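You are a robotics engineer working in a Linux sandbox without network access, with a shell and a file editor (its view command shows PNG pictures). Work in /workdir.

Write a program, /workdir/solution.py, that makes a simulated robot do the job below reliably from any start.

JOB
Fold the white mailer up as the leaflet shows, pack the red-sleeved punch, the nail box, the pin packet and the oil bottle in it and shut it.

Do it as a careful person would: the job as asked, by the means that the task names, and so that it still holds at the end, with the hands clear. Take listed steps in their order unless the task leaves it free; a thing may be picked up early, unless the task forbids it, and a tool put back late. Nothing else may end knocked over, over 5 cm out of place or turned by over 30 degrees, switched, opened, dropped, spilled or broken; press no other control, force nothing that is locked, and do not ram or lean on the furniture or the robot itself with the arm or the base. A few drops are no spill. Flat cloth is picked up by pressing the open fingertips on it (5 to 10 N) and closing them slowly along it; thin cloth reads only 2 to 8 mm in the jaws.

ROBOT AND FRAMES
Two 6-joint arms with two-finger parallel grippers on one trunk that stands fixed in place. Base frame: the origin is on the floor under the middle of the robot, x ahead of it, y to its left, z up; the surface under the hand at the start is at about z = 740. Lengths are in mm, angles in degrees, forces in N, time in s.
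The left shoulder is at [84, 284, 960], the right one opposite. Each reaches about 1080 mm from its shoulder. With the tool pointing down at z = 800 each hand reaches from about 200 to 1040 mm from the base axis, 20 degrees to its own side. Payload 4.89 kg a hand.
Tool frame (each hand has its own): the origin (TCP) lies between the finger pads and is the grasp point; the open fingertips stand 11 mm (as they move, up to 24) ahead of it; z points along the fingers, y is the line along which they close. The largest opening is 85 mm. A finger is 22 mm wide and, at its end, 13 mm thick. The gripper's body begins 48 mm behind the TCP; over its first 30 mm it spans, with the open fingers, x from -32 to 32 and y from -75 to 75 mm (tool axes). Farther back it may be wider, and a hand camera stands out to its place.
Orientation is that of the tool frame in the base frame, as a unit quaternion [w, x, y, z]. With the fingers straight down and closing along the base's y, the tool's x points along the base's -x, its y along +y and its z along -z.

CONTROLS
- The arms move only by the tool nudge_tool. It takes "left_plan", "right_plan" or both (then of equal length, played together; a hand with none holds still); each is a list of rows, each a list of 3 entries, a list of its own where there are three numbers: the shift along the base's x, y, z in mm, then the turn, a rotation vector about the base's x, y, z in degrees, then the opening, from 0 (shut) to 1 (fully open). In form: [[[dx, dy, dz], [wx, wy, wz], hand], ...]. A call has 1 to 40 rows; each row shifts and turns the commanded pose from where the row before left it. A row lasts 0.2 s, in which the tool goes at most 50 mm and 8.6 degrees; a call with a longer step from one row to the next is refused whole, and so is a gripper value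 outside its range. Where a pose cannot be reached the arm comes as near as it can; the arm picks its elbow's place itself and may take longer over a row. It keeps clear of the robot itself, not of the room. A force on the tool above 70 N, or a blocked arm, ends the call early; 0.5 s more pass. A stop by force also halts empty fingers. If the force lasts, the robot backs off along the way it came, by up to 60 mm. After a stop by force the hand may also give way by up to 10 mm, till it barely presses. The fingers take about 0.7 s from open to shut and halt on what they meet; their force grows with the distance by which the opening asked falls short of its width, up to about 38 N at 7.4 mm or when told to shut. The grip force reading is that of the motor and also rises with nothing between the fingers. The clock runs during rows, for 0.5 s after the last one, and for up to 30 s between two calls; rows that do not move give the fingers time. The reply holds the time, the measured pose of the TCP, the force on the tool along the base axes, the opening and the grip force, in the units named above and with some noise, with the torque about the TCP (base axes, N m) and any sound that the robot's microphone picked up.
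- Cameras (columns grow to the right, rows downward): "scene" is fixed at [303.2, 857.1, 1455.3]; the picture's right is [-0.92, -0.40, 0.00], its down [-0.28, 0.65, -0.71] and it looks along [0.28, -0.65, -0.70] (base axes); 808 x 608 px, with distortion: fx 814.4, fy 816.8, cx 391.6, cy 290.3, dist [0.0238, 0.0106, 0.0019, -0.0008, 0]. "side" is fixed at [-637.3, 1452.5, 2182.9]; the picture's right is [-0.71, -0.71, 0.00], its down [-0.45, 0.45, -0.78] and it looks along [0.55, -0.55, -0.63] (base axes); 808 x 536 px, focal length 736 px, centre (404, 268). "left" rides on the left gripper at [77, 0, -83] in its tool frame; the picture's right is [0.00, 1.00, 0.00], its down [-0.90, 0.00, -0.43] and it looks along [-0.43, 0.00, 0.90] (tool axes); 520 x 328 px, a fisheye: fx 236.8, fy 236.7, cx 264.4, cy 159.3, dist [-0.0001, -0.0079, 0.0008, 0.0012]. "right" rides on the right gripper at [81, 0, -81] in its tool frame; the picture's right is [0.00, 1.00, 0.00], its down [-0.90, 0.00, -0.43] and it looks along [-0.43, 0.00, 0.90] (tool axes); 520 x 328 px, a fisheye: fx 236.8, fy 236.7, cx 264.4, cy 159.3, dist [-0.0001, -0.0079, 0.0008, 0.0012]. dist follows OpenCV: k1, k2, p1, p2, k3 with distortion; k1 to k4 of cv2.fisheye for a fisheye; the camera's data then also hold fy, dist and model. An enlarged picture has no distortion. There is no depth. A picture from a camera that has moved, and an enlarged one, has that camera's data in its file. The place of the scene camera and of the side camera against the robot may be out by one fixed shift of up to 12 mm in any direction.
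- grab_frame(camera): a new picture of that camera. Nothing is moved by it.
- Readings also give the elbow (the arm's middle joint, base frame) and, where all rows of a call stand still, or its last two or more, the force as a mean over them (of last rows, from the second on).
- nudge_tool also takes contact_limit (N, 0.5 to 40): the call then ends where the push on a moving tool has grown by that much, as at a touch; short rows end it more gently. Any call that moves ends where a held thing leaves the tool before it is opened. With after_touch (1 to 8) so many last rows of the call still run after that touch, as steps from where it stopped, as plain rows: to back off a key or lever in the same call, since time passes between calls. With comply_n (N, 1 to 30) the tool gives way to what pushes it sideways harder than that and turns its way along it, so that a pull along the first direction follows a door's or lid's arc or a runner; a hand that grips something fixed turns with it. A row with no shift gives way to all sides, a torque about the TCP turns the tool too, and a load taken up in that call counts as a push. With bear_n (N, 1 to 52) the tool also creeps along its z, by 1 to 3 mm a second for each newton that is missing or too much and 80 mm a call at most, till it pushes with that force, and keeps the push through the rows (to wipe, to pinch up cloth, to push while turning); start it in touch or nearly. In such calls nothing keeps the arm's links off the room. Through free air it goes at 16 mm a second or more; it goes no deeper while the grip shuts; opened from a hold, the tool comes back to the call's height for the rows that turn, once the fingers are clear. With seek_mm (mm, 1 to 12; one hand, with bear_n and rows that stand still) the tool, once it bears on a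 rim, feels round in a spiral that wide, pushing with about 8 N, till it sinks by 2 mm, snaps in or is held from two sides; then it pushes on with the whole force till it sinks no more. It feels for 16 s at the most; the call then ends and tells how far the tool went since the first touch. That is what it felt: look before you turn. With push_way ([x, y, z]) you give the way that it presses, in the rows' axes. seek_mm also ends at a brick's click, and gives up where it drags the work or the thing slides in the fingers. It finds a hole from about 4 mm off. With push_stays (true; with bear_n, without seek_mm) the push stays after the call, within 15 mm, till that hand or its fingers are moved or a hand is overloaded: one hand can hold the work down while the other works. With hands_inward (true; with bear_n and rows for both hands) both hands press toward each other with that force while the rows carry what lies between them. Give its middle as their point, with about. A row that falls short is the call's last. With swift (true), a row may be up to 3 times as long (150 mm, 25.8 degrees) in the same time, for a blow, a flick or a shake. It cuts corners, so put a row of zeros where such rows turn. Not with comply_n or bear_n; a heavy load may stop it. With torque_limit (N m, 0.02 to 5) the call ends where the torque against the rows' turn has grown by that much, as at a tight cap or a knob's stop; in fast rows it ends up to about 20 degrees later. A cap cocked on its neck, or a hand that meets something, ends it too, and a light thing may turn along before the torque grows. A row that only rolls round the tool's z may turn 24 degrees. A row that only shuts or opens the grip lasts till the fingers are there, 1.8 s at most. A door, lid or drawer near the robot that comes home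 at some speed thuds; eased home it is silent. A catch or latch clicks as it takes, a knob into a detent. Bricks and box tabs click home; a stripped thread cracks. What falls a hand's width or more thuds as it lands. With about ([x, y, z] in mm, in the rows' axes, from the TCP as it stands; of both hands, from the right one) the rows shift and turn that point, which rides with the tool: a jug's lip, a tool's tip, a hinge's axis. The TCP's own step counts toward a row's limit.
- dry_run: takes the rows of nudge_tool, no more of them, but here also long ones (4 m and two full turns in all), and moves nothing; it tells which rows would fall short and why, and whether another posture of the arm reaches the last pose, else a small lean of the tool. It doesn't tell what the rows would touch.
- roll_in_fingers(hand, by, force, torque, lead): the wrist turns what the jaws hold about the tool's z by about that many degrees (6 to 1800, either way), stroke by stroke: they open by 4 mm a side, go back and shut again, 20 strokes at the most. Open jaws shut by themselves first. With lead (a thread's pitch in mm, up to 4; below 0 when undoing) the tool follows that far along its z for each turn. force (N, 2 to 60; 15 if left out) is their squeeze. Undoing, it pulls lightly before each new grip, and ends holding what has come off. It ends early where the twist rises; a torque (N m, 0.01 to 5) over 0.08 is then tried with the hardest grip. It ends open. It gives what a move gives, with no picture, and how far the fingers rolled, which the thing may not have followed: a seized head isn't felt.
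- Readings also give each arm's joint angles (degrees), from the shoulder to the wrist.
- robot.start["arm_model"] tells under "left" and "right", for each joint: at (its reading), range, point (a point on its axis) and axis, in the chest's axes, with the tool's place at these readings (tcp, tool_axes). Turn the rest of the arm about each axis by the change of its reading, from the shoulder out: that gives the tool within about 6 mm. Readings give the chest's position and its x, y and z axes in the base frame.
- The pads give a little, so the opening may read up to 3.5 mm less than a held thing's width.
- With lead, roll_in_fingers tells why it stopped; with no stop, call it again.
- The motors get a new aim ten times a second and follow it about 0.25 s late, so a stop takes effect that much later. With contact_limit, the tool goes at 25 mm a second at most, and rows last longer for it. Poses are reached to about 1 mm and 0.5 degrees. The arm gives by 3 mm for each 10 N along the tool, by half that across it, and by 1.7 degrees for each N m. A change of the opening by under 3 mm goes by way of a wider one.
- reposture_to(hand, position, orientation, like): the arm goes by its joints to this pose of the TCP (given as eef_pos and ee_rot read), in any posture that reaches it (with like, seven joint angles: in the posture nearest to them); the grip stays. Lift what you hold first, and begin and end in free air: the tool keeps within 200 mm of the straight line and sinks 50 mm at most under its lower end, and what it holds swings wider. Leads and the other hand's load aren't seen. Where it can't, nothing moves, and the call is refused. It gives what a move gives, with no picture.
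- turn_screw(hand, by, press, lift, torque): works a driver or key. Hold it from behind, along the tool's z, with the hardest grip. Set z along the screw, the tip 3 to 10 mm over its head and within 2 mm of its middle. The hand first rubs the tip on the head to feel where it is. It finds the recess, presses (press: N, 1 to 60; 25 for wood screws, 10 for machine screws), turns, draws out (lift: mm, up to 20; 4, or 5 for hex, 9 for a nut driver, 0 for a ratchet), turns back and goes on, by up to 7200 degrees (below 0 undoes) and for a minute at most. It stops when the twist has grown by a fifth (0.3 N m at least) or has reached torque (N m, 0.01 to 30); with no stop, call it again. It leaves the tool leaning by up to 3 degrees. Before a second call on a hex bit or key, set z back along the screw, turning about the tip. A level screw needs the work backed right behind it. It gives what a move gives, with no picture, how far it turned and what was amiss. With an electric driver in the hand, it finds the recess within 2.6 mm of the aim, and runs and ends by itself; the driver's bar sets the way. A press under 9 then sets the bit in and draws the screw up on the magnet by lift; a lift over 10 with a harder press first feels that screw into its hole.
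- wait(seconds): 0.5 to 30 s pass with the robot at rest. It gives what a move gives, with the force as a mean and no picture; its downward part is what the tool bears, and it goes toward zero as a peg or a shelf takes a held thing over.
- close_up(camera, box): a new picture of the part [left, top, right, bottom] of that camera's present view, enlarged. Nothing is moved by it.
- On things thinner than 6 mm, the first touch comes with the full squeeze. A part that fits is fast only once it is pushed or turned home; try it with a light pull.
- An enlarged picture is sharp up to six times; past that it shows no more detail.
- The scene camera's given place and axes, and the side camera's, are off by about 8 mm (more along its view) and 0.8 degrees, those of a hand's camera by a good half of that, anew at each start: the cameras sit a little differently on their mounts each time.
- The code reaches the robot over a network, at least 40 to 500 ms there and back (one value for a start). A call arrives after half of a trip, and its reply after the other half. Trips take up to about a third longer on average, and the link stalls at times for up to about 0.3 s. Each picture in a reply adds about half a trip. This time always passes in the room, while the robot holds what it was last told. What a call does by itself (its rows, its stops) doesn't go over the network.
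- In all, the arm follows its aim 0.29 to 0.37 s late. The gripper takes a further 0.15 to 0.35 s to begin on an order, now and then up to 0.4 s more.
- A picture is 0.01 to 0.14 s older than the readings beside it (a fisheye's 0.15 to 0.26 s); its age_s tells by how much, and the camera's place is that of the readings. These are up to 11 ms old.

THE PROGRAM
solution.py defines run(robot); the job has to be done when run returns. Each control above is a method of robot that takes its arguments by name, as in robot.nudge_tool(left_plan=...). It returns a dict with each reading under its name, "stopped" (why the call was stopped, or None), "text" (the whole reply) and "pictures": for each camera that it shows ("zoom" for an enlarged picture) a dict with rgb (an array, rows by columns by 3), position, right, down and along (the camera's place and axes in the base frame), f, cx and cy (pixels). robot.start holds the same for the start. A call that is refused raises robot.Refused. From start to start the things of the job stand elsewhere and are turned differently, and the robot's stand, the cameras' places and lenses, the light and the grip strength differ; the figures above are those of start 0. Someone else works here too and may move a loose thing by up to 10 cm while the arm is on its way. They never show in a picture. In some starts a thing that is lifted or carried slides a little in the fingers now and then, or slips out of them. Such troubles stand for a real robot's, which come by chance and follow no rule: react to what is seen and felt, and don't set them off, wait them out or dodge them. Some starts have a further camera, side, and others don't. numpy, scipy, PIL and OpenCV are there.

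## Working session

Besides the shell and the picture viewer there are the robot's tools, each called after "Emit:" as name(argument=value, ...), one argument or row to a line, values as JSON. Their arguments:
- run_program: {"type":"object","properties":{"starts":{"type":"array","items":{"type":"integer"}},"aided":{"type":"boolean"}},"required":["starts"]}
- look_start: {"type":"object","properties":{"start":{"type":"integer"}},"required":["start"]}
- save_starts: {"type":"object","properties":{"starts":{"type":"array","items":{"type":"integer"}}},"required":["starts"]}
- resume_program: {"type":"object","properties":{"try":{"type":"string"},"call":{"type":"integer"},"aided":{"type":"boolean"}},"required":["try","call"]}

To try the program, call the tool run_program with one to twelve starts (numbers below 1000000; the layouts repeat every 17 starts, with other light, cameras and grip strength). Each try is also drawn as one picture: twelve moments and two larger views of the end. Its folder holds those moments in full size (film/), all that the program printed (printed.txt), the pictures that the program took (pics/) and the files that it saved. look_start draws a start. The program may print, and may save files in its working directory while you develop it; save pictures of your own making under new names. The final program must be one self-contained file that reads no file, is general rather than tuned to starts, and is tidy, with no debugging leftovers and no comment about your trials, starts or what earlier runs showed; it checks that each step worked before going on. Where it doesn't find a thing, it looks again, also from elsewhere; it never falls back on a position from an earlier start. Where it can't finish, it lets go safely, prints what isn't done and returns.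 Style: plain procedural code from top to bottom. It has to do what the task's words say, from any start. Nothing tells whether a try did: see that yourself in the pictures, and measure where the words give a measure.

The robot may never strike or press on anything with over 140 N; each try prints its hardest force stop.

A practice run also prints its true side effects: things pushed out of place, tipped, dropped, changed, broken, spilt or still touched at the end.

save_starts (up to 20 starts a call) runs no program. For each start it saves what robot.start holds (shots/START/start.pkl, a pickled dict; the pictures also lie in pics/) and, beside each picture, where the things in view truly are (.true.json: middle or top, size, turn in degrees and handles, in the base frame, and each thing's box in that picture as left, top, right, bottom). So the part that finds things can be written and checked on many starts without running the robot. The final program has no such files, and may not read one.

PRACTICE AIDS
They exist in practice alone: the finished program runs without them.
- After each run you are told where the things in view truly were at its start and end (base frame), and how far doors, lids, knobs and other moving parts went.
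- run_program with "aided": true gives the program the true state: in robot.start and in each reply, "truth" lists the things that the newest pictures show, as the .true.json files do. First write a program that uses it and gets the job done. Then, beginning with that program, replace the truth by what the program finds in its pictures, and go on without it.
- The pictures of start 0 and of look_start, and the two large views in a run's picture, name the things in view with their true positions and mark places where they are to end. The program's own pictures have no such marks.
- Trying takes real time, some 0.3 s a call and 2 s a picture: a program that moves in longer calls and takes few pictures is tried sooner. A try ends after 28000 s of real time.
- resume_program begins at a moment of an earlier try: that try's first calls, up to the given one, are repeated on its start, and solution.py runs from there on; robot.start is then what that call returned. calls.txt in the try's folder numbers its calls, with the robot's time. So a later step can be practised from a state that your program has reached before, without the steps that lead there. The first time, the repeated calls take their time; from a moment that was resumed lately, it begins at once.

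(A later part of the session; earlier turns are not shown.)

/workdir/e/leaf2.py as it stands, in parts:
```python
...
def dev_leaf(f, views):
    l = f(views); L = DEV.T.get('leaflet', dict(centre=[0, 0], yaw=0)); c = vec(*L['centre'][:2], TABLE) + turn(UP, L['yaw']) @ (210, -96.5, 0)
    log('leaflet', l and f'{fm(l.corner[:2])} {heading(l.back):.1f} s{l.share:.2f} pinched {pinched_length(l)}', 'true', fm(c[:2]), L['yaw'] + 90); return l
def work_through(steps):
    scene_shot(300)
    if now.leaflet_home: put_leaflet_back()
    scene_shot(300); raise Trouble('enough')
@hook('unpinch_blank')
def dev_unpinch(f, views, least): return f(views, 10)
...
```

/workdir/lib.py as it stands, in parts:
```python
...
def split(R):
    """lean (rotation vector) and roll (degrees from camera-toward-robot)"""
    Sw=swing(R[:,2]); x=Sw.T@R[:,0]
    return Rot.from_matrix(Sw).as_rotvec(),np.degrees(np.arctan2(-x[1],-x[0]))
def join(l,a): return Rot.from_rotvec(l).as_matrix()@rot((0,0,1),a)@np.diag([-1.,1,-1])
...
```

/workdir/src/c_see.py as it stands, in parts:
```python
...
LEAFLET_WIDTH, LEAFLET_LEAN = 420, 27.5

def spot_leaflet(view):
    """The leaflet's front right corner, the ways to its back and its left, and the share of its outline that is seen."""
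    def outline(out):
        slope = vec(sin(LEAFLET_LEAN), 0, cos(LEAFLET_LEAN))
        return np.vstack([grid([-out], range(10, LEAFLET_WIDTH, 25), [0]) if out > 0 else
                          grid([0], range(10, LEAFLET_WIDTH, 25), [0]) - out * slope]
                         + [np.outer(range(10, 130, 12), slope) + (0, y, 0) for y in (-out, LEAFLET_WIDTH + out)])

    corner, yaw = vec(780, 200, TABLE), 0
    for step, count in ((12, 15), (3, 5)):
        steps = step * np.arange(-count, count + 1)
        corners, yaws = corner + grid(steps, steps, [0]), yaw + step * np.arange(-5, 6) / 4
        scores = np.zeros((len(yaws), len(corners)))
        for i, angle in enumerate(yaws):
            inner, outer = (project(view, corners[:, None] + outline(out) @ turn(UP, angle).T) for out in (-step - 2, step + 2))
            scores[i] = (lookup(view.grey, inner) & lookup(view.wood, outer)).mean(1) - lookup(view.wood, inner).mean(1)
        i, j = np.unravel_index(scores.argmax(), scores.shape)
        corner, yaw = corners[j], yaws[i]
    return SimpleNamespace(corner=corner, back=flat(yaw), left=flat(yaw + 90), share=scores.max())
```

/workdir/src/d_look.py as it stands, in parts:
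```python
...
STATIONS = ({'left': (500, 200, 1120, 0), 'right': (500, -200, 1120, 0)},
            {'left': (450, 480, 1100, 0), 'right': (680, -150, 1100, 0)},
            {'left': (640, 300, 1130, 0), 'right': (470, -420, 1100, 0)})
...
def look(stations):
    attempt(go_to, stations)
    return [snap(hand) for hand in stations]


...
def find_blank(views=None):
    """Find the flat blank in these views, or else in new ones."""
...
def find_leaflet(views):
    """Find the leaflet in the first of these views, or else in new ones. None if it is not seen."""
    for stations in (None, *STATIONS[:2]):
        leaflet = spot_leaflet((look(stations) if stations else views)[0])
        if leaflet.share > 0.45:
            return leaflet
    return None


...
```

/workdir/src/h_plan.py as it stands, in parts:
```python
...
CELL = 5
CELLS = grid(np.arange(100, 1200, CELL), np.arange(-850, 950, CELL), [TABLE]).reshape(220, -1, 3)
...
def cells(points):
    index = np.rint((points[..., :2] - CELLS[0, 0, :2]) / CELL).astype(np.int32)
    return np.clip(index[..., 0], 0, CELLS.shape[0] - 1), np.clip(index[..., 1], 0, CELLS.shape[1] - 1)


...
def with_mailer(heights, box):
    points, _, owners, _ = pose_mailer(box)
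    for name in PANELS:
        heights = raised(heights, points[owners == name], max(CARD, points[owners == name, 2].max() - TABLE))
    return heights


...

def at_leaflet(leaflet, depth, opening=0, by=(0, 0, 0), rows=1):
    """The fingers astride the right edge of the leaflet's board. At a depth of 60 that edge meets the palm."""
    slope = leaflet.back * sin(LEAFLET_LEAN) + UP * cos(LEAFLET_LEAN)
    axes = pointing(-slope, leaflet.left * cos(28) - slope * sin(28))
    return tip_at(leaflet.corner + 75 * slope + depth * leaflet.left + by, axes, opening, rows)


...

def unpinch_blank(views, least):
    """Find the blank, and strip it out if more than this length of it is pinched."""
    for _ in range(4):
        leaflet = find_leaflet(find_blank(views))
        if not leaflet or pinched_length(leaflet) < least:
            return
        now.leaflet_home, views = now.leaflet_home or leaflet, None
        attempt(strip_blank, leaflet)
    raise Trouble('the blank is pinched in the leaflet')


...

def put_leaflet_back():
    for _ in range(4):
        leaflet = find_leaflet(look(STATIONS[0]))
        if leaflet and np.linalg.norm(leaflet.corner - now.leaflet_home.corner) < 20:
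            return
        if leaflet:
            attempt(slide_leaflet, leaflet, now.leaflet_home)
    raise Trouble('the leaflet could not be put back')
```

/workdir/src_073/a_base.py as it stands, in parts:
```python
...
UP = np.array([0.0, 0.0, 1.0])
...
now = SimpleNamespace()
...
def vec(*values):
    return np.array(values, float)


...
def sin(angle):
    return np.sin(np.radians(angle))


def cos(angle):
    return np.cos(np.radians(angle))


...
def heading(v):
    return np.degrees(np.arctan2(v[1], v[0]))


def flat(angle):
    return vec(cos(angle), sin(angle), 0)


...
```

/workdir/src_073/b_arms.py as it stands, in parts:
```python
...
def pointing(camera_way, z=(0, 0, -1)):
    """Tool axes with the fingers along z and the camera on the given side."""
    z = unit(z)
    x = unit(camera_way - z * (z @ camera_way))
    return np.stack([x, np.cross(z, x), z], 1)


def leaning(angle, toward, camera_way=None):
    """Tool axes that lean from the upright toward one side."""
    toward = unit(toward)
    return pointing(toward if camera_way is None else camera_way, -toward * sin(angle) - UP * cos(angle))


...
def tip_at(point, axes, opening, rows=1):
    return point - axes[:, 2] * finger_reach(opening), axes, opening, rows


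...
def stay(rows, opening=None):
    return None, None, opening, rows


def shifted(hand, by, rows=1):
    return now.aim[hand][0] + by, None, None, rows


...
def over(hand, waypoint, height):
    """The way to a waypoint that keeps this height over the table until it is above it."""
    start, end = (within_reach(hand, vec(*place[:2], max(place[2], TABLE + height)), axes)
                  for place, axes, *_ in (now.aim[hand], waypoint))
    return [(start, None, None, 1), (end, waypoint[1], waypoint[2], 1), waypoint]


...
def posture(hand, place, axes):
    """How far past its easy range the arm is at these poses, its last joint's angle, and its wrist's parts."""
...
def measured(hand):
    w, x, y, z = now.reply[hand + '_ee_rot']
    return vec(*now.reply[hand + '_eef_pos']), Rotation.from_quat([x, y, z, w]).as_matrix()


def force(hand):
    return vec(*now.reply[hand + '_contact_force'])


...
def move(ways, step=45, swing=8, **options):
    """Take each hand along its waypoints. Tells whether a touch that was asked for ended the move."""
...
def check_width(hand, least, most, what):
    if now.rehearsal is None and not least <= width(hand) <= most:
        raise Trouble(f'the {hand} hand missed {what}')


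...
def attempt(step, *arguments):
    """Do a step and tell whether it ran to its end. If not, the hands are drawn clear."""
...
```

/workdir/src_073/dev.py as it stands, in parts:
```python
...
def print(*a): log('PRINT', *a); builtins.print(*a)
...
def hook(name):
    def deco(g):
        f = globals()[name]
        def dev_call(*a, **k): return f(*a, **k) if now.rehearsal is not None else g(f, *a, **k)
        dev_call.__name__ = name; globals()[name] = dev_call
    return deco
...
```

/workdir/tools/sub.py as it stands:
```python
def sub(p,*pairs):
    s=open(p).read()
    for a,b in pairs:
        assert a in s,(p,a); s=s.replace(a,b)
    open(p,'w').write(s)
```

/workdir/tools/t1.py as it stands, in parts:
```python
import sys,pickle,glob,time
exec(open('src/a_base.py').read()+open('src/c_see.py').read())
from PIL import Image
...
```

```bash
cd /workdir && python3 - <<'EOF'
s=open('src/h_plan.py').read()
a=s.index('def at_leaflet'); b=s.index('def put_leaflet_back')
s=s[:a]+'''def at_leaflet(leaflet, depth, opening=0, lift=0, rows=1):
    """The fingers astride the right edge of the leaflet's board. At a depth of 70 that edge meets the palm."""
    slope = leaflet.back * sin(LEAFLET_LEAN) + UP * cos(LEAFLET_LEAN)
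    axes = pointing(-slope, leaflet.left * cos(28) - slope * sin(28))
    return tip_at(leaflet.corner + 75 * slope + depth * leaflet.left + lift * UP, axes, opening, rows)


def grip_leaflet(leaflet, depth):
    move({'right': over('right', at_leaflet(leaflet, -50, 64), 200)
          + [at_leaflet(leaflet, 25, 64, rows=3), at_leaflet(leaflet, depth, 40, rows=2), stay(4, 0), stay(1)]})
    check_width('right', 1.5, 6, 'the leaflet')


def release_leaflet():
    back = -130 * now.aim['right'][1][:, 2]
    move({'right': [stay(4, 30), shifted('right', back, 6), shifted('right', back + 100 * UP)]})


def pinched_length(leaflet):
    """How far from the corner the blank lies in the line of the leaflet's foot."""
    steps = np.arange(0, 300, CELL)
    blank = with_mailer(np.zeros(CELLS.shape[:2], np.float32), now.box) > 0
    return (steps * blank[cells(leaflet.corner + np.outer(steps, leaflet.left))]).max()


def strip_blank(leaflet):
    """Hold the leaflet's corner up and off the wall, set a fingertip against the card's edge and ease them apart."""
    def at_foot(along, away=0):
        axes = leaning(24, 0.25 * drawn.left - drawn.back, -drawn.back)
        return tip_at(drawn.corner + along * drawn.left + 14 * UP + axes @ (11, 13, -away), axes, 0)

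    drawn = leaflet_at(leaflet.corner - 70 * leaflet.back, heading(leaflet.back) - 6)
    length, depth = pinched_length(leaflet), 65
    move({'left': over('left', at_foot(length + 50, 150), 200), 'right': over('right', at_leaflet(leaflet, -50, 64), 200)})
    try:
        grip_leaflet(leaflet, depth)
        move({'right': [at_leaflet(leaflet, depth, 0, 8, 2), at_leaflet(drawn, depth, 0, 25, 10)]})
        for along in length + vec(45, 75, 105):
            move({'left': [at_foot(along, 45)]})
            if not move({'left': [at_foot(along)]}, contact_limit=4):
                break
        move({'left': [shifted('left', 12 * drawn.back, 8)]}, contact_limit=2)
        for _ in range(150):
            push = force('left') @ drawn.left
            apart = measured('right')[0] - at_leaflet(drawn, 70)[0] - measured('left')[0] + at_foot(0)[0]
            if apart @ drawn.left > (-10 if push < 3 else 35):
                break
            step, share = np.clip((30 - push) / 4, -2, 6), 1 if push < 4 else 0.2
            depth += (1 - share) * step
            move({'left': [shifted('left', -share * step * drawn.left, 2)],
                  'right': [at_leaflet(drawn, depth, 0, 25, 2), stay(1 if push < 12 else 10)]})
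        move({'right': [at_leaflet(drawn, depth + 15, 0, 25, 3)]})
        move({'left': [shifted('left', 15 * drawn.left - 20 * drawn.back, 3), at_foot(depth, 150)]})
        move({'right': [at_leaflet(drawn, depth + 15, rows=8)]})
    finally:
        release_leaflet()


def unpinch_blank(views, least):
    """Find the blank, and strip it out if at least this length of it is pinched."""
    for least in (least, 5, 5, np.inf):
        leaflet = find_leaflet(find_blank(views))
        if not leaflet or pinched_length(leaflet) < least:
            return
        now.leaflet_home, views = now.leaflet_home or leaflet, None
        attempt(strip_blank, leaflet)


def slide_leaflet(leaflet, goal):
    try:
        grip_leaflet(leaflet, 30)
        move({'right': [at_leaflet(leaflet, 30, 0, 4, 2), at_leaflet(goal, 30, 0, 4, 12), at_leaflet(goal, 30)]})
    finally:
        release_leaflet()


'''+s[b:]
open('src/h_plan.py','w').write(s)
import sys; sys.path.insert(0,'tools')
from sub import sub
sub('src/c_see.py',
('''def spot_leaflet(view):
    """The leaflet's front right corner, the ways to its back and its left, and the share of its outline that is seen."""''',
'''def leaflet_at(corner, yaw):
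    """The leaflet's front right corner and the ways to its back and to its left."""
    return SimpleNamespace(corner=corner, back=flat(yaw), left=flat(yaw + 90))


def spot_leaflet(view):
    """Where the leaflet's outline best parts grey from wood, or None if too little of it is seen."""'''),
("    return SimpleNamespace(corner=corner, back=flat(yaw), left=flat(yaw + 90), share=scores.max())","    return leaflet_at(corner, yaw) if scores.max() > 0.45 else None"))
sub('src/d_look.py',
('''    for stations in (None, *STATIONS[:2]):
        leaflet = spot_leaflet((look(stations) if stations else views)[0])
        if leaflet.share > 0.45:
            return leaflet
    return None
''','''    return spot_leaflet(views[0]) or spot_leaflet(look(STATIONS[0])[0]) or spot_leaflet(look(STATIONS[1])[0])
'''))
sub('src/i_run.py',("unpinch_blank(views, least)","unpinch_blank(views, least - 5)"))
sub('e/leaf2.py',(" s{l.share:.2f}",""))
EOF
cat > /tmp/p.py <<'EOF'
exec(open('/workdir/tools/ev.py').read().split("if __name__")[0])
for c,length in ((vec(768,122,740),60),(vec(744,171,740),35),(vec(741,188,740),35),(vec(676,306,740),25),(vec(773,139,740),25)):
    l=leaflet_at(c,0); d_=leaflet_at(c-(70,0,0),-6)
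    out=[]
    for L,d,b in ((l,-50,0),(l,65,0),(d_,65,25),(d_,100+length,25),(d_,100+length,0),(d_,120+length,0)):
        s,r,w=posture('right',*at_leaflet(L,d,0,b)[:2]); out.append(f's{s:3.0f} r{r:4.0f} z{w[2,2]-740:3.0f}')
    print(c[:2],' | '.join(out))
EOF
python3 /tmp/p.py; python3 - <<'EOF'
s=open('/workdir/e/leaf2.py').read()
s=s[:s.index("@hook('unpinch_blank')")]
open('/workdir/e/leaf2.py','w').write(s)
open('/workdir/e/leaf3.py','w').write(s[:s.index("def work_through")])
EOF
./mk2 src/dev.py e/leaf3.py
```

```text
[768. 122.] s  0 r  72 z197 | s  0 r  54 z168 | s  0 r  37 z168 | s  0 r  26 z152 | s  0 r  26 z127 | s  0 r  24 z124
[744. 171.] s  0 r  63 z183 | s  0 r  45 z155 | s  0 r  29 z157 | s  0 r  22 z147 | s  0 r  22 z122 | s  0 r  20 z119
[741. 188.] s  0 r  60 z179 | s  0 r  43 z151 | s  0 r  27 z154 | s  0 r  20 z145 | s  0 r  20 z120 | s  0 r  18 z117
[676. 306.] s  0 r  39 z145 | s 15 r  25 z126 | s  0 r  12 z135 | s  1 r   8 z131 | s  4 r   8 z106 | s 21 r   7 z105
[773. 139.] s  0 r  69 z193 | s  0 r  51 z165 | s  0 r  35 z165 | s  0 r  28 z155 | s  0 r  28 z130 | s  0 r  26 z127
1820 solution.py
```

```bash
cd /workdir; ls; wc -l src/*.py; cat src/a_base.py src/b_arms.py
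```

```text
__pycache__
e
lg
lib.py
mk
mk2
pics
runs
shots
sm
solution.py
src
src_073
start0
tools
tr
v
   69 src/a_base.py
  249 src/b_arms.py
  360 src/c_see.py
   91 src/d_look.py
  144 src/dev.py
  257 src/e_fold.py
  120 src/f_pack.py
   96 src/g_shut.py
  317 src/h_plan.py
  100 src/i_run.py
 1803 total
"""Fold the white mailer, pack the four things in it and shut it.

Lengths are in mm and angles in degrees. The mailer's own frame has its origin on the table under
the middle of its floor, u along the front wall to the right, v toward the lid and z up.
"""
import re
from types import SimpleNamespace

import cv2
import numpy as np
from scipy.spatial.transform import Rotation

HANDS = ('left', 'right')
TABLE = 740.0
CARD = 3.0
FULL = 85.0
UP = np.array([0.0, 0.0, 1.0])
FEET = {'left': np.array([60.0, 420.0, 960.0]), 'right': np.array([60.0, -420.0, 960.0])}

now = SimpleNamespace()


class Trouble(Exception):
    """A step that could not be done."""


# ---------------------------------------------------------------- geometry

def vec(*values):
    return np.array(values, float)


def unit(v):
    v = np.asarray(v, float)
    return v / np.linalg.norm(v, axis=-1, keepdims=True)


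def sin(angle):
    return np.sin(np.radians(angle))


def cos(angle):
    return np.cos(np.radians(angle))


def wrap(angle):
    return (angle + 180) % 360 - 180


def heading(v):
    return np.degrees(np.arctan2(v[1], v[0]))


def flat(angle):
    return vec(cos(angle), sin(angle), 0)


def turn(axis, angle):
    return spin(unit(axis) * np.radians(angle))


def spin(rotvec):
    return Rotation.from_rotvec(rotvec).as_matrix()


def grid(*axes):
    return np.stack(np.meshgrid(*axes, indexing='ij'), -1).reshape(-1, len(axes)).astype(float)


# ---------------------------------------------------------------- tool poses
# A waypoint is (place, axes, opening, least number of rows); None keeps what was before.

def pointing(camera_way, z=(0, 0, -1)):
    """Tool axes with the fingers along z and the camera on the given side."""
    z = unit(z)
    x = unit(camera_way - z * (z @ camera_way))
    return np.stack([x, np.cross(z, x), z], 1)


def leaning(angle, toward, camera_way=None):
    """Tool axes that lean from the upright toward one side."""
    toward = unit(toward)
    return pointing(toward if camera_way is None else camera_way, -toward * sin(angle) - UP * cos(angle))


def rolled(angle):
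    """Upright tool axes; at zero the camera is on the robot's side."""
    return pointing(-flat(angle))


UPRIGHT = pointing((0, -1, 0))


def finger_reach(opening):
    """How far the fingertips stand ahead of the TCP."""
    return np.sqrt(57.2 ** 2 - (opening / 2 - 5.7) ** 2) - 32.8


def tip_at(point, axes, opening, rows=1):
    return point - axes[:, 2] * finger_reach(opening), axes, opening, rows


def at(point, axes, opening=0, x=0, y=0, rows=1):
    """The fingertips' point (x, y) at a point of the mailer's frame, mirrored to the side at work."""
    to_base = now.axes * (now.side, 1, 1)
    point = now.origin + to_base @ (point - x * axes[:, 0] - y * axes[:, 1])
    return tip_at(point, pointing(to_base @ axes[:, 0], to_base @ axes[:, 2]), opening, rows)


def stay(rows, opening=None):
    return None, None, opening, rows


def shifted(hand, by, rows=1):
    return now.aim[hand][0] + by, None, None, rows


def within_reach(hand, place, axes):
    """The place, drawn toward the arm's foot as far as the arm needs."""
    places = place + np.outer(np.arange(0, 200, 10), unit((FEET[hand] - place) * (1, 1, 0)))
    strains = posture(hand, places, axes)[0]
    return places[np.argmax(strains < strains.min() + 1)] if np.linalg.norm(place - FEET[hand]) > 600 else place


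def over(hand, waypoint, height):
    """The way to a waypoint that keeps this height over the table until it is above it."""
    start, end = (within_reach(hand, vec(*place[:2], max(place[2], TABLE + height)), axes)
                  for place, axes, *_ in (now.aim[hand], waypoint))
    return [(start, None, None, 1), (end, waypoint[1], waypoint[2], 1), waypoint]


def set_frame(place, yaw):
    now.origin, now.axes = vec(place[0], place[1], TABLE), turn(UP, yaw)


def work_on(side):
    """Choose the right (1) or left (-1) side. Returns the hand that holds and the hand that folds."""
    now.side = side
    return HANDS[::side]


# ---------------------------------------------------------------- arms

def posture(hand, place, axes):
    """How far past its easy range the arm is at these poses, its last joint's angle, and its wrist's parts."""
    side = 1 if hand == 'left' else -1
    z = axes[..., 2]
    wrist = place - 242 * z
    out = wrist - FEET[hand]
    bearing = np.arctan2(out[..., 1], out[..., 0])
    bearing += side * np.arcsin(134 / np.maximum(np.hypot(out[..., 0], out[..., 1]), 134))
    normal = np.stack([-np.sin(bearing), np.cos(bearing), 0 * bearing], -1)
    link = unit(np.cross(z, normal) + 1e-9)
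    span = np.linalg.norm(out - 100 * link + 134 * side * normal, axis=-1)
    roll = np.degrees(np.arctan2((np.cross(link, axes[..., 0]) * z).sum(-1), -(link * axes[..., 0]).sum(-1)))
    strain = np.maximum.reduce([span - 795, 225 - span, 3 * (abs(roll) - 160), 0 * span])
    return strain, roll, np.stack([wrist, wrist - 100 * link, wrist - 100 * link + 134 * side * normal], -2)


def measured(hand):
    w, x, y, z = now.reply[hand + '_ee_rot']
    return vec(*now.reply[hand + '_eef_pos']), Rotation.from_quat([x, y, z, w]).as_matrix()


def force(hand):
    return vec(*now.reply[hand + '_contact_force'])


def width(hand):
    return now.reply[hand + '_width']


def resync(hand, share=1.0):
    """Bring the kept aim in line with the measured pose, less what the arm gives under its load."""
    (place, axes), push, (aim_place, aim_axes, opening) = measured(hand), force(hand), now.aim[hand]
    if np.linalg.norm(push) > 2.5:
        place = place - 0.15 * push - 0.15 * (push @ axes[:, 2]) * axes[:, 2]
    off = Rotation.from_matrix(axes @ aim_axes.T).as_rotvec()
    now.aim[hand] = aim_place + share * (place - aim_place), spin(share * off) @ aim_axes, opening


def lean_and_roll(axes):
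    across = np.cross(-UP, axes[:, 2])
    lean = unit(across + 1e-12) * np.arctan2(np.linalg.norm(across), -axes[2, 2])
    return lean, heading(-spin(-lean) @ axes[:, 0])


def interpolate(hand, way, step, swing):
    """One pose for each row along the waypoints. The tool rolls the way that its last joint allows."""
    (place, axes, opening), poses = now.aim[hand], []
    for waypoint in way:
        goal, goal_axes, goal_opening = (old if new is None else new for old, new in zip((place, axes, opening), waypoint))
        (lean, roll), (goal_lean, goal_roll) = lean_and_roll(axes), lean_and_roll(goal_axes)
        joint = posture(hand, goal, goal_axes)[1] - posture(hand, place, axes)[1]
        roll_by = joint + wrap(goal_roll - roll - joint)
        count = int(max(waypoint[3], np.ceil(np.linalg.norm(goal - place) / step), np.ceil(abs(roll_by) / swing)))
        while True:
            parts = np.linspace(0, 1, count + 1)
            turns = [spin(lean + (goal_lean - lean) * t) @ rolled(roll + roll_by * t) for t in parts]
            if Rotation.from_matrix([b @ a.T for a, b in zip(turns, turns[1:])]).magnitude().max() <= np.radians(swing):
                break
            count += 1
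        poses += [(place + (goal - place) * t, r, opening + (goal_opening - opening) * t) for t, r in zip(parts[1:], turns[1:])]
        place, axes, opening = goal, goal_axes, goal_opening
    return poses


def rows_for(hand, poses):
    return [[(b[0] - a[0]).tolist(), Rotation.from_matrix(b[1] @ a[1].T).as_rotvec(degrees=True).tolist(),
             float(np.clip(b[2] / FULL, 0, 1))] for a, b in zip([now.aim[hand]] + poses, poses)]


def move(ways, step=45, swing=8, **options):
    """Take each hand along its waypoints. Tells whether a touch that was asked for ended the move."""
    plans = {hand: interpolate(hand, way, step, swing) for hand, way in ways.items()}
    if now.rehearsal is not None:
        for hand, plan in plans.items():
            now.rehearsal[hand] += plan
            now.aim[hand] = plan[-1]
        return False
    while any(plans.values()):
        count = min(40, max(map(len, plans.values())))
        for hand, plan in plans.items():
            plan += [(plan or [now.aim[hand]])[-1]] * (count - len(plan))
        try:
            now.reply = now.robot.nudge_tool(**{hand + '_plan': rows_for(hand, plan[:count])
                                                for hand, plan in plans.items()}, **options)
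        except now.robot.Refused as refusal:
            raise Trouble(f'a move was refused: {refusal}')
        text, stopped = now.reply['text'], now.reply['stopped'] or ''
        row = re.search(r'row (\d+)', stopped)
        count = int(np.clip(int(row.group(1)), 1, count)) if row else count
        now.clicks += text.count('click')
        for hand, plan in plans.items():
            now.aim[hand] = plan[count - 1]
            if stopped or 'bear_n' in options or 'out of reach' in text:
                resync(hand)
            elif np.linalg.norm(force(hand)) < 2.5:
                resync(hand, 0.3)
            plan[:count] = interpolate(hand, [plan[count - 1] + (1,)], step, swing) if stopped else []
        for hand, least in list(now.held.items()):
            if width(hand) < least:
                del now.held[hand]
                raise Trouble(f'the {hand} hand lost its hold')
        if 'out of reach' in text:
            raise Trouble('a pose was out of reach')
        if 'as was asked' in stopped:
            return True
        if stopped and 'held thing' not in stopped:
            raise Trouble(stopped)
    return False


def feel_along(hand, way, limit=12):
    """Go slowly along a way that should be free."""
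    if move({hand: way}, contact_limit=limit):
        raise Trouble(f'the {hand} hand met something in its way')


def bear(hand, newtons, way=(stay(6),)):
    """Press down with this force, and go on pressing until the hand is moved again."""
    move({hand: way}, bear_n=newtons, push_stays=True, push_way=[0, 0, -1])


def press_at(hand, waypoint, newtons):
    """Come down gently on what lies at the waypoint and press on it."""
    if move({hand: [waypoint]}, contact_limit=5) and now.aim[hand][0][2] > waypoint[0][2] + 10:
        raise Trouble(f'the {hand} hand met something too high up')
    bear(hand, newtons)


def check_width(hand, least, most, what):
    if now.rehearsal is None and not least <= width(hand) <= most:
        raise Trouble(f'the {hand} hand missed {what}')


def check_hold(hand, least, most, what):
    """Make sure that the jaws have shut on a thing this wide, and watch the hold from now on."""
    check_width(hand, least, most, what)
    if now.rehearsal is None:
        now.held[hand] = least


def let_go(hand, opening, lift=110):
    now.held.pop(hand, None)
    move({hand: [shifted(hand, 3 * UP), stay(3, opening), shifted(hand, lift * UP, 3)]})


def park(hand):
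    move({hand: over(hand, (vec(430, 500 if hand == 'left' else -500, 1060), rolled(0), FULL, 1), 320)})


def withdraw():
    """Put down what is held, open a little and draw the hands back the way that their fingers point, a free one first."""
    for hand in sorted(HANDS, key=lambda hand: hand in now.held):
        if now.aim[hand][0][2] > TABLE + 280 and hand not in now.held:
            continue
        try:
            if now.held.pop(hand, None) and force(hand)[2] < 3:
                move({hand: [shifted(hand, (TABLE + 5 - now.aim[hand][0][2]) * UP)]}, contact_limit=5)
            back = -50 * now.aim[hand][1][:, 2]
            move({hand: [shifted(hand, 2 * UP), stay(3, min(FULL, width(hand) + 10)), shifted(hand, back, 5),
                         shifted(hand, back + 60 * UP, 3)]})
        except Trouble as trouble:
            print(f'withdraw: {trouble}')


def attempt(step, *arguments):
    """Do a step and tell whether it ran to its end. If not, the hands are drawn clear."""
    try:
        step(*arguments)
        return True
    except Trouble as trouble:
        print(f'{step.__name__}: {trouble}')
        withdraw()
        return False
```

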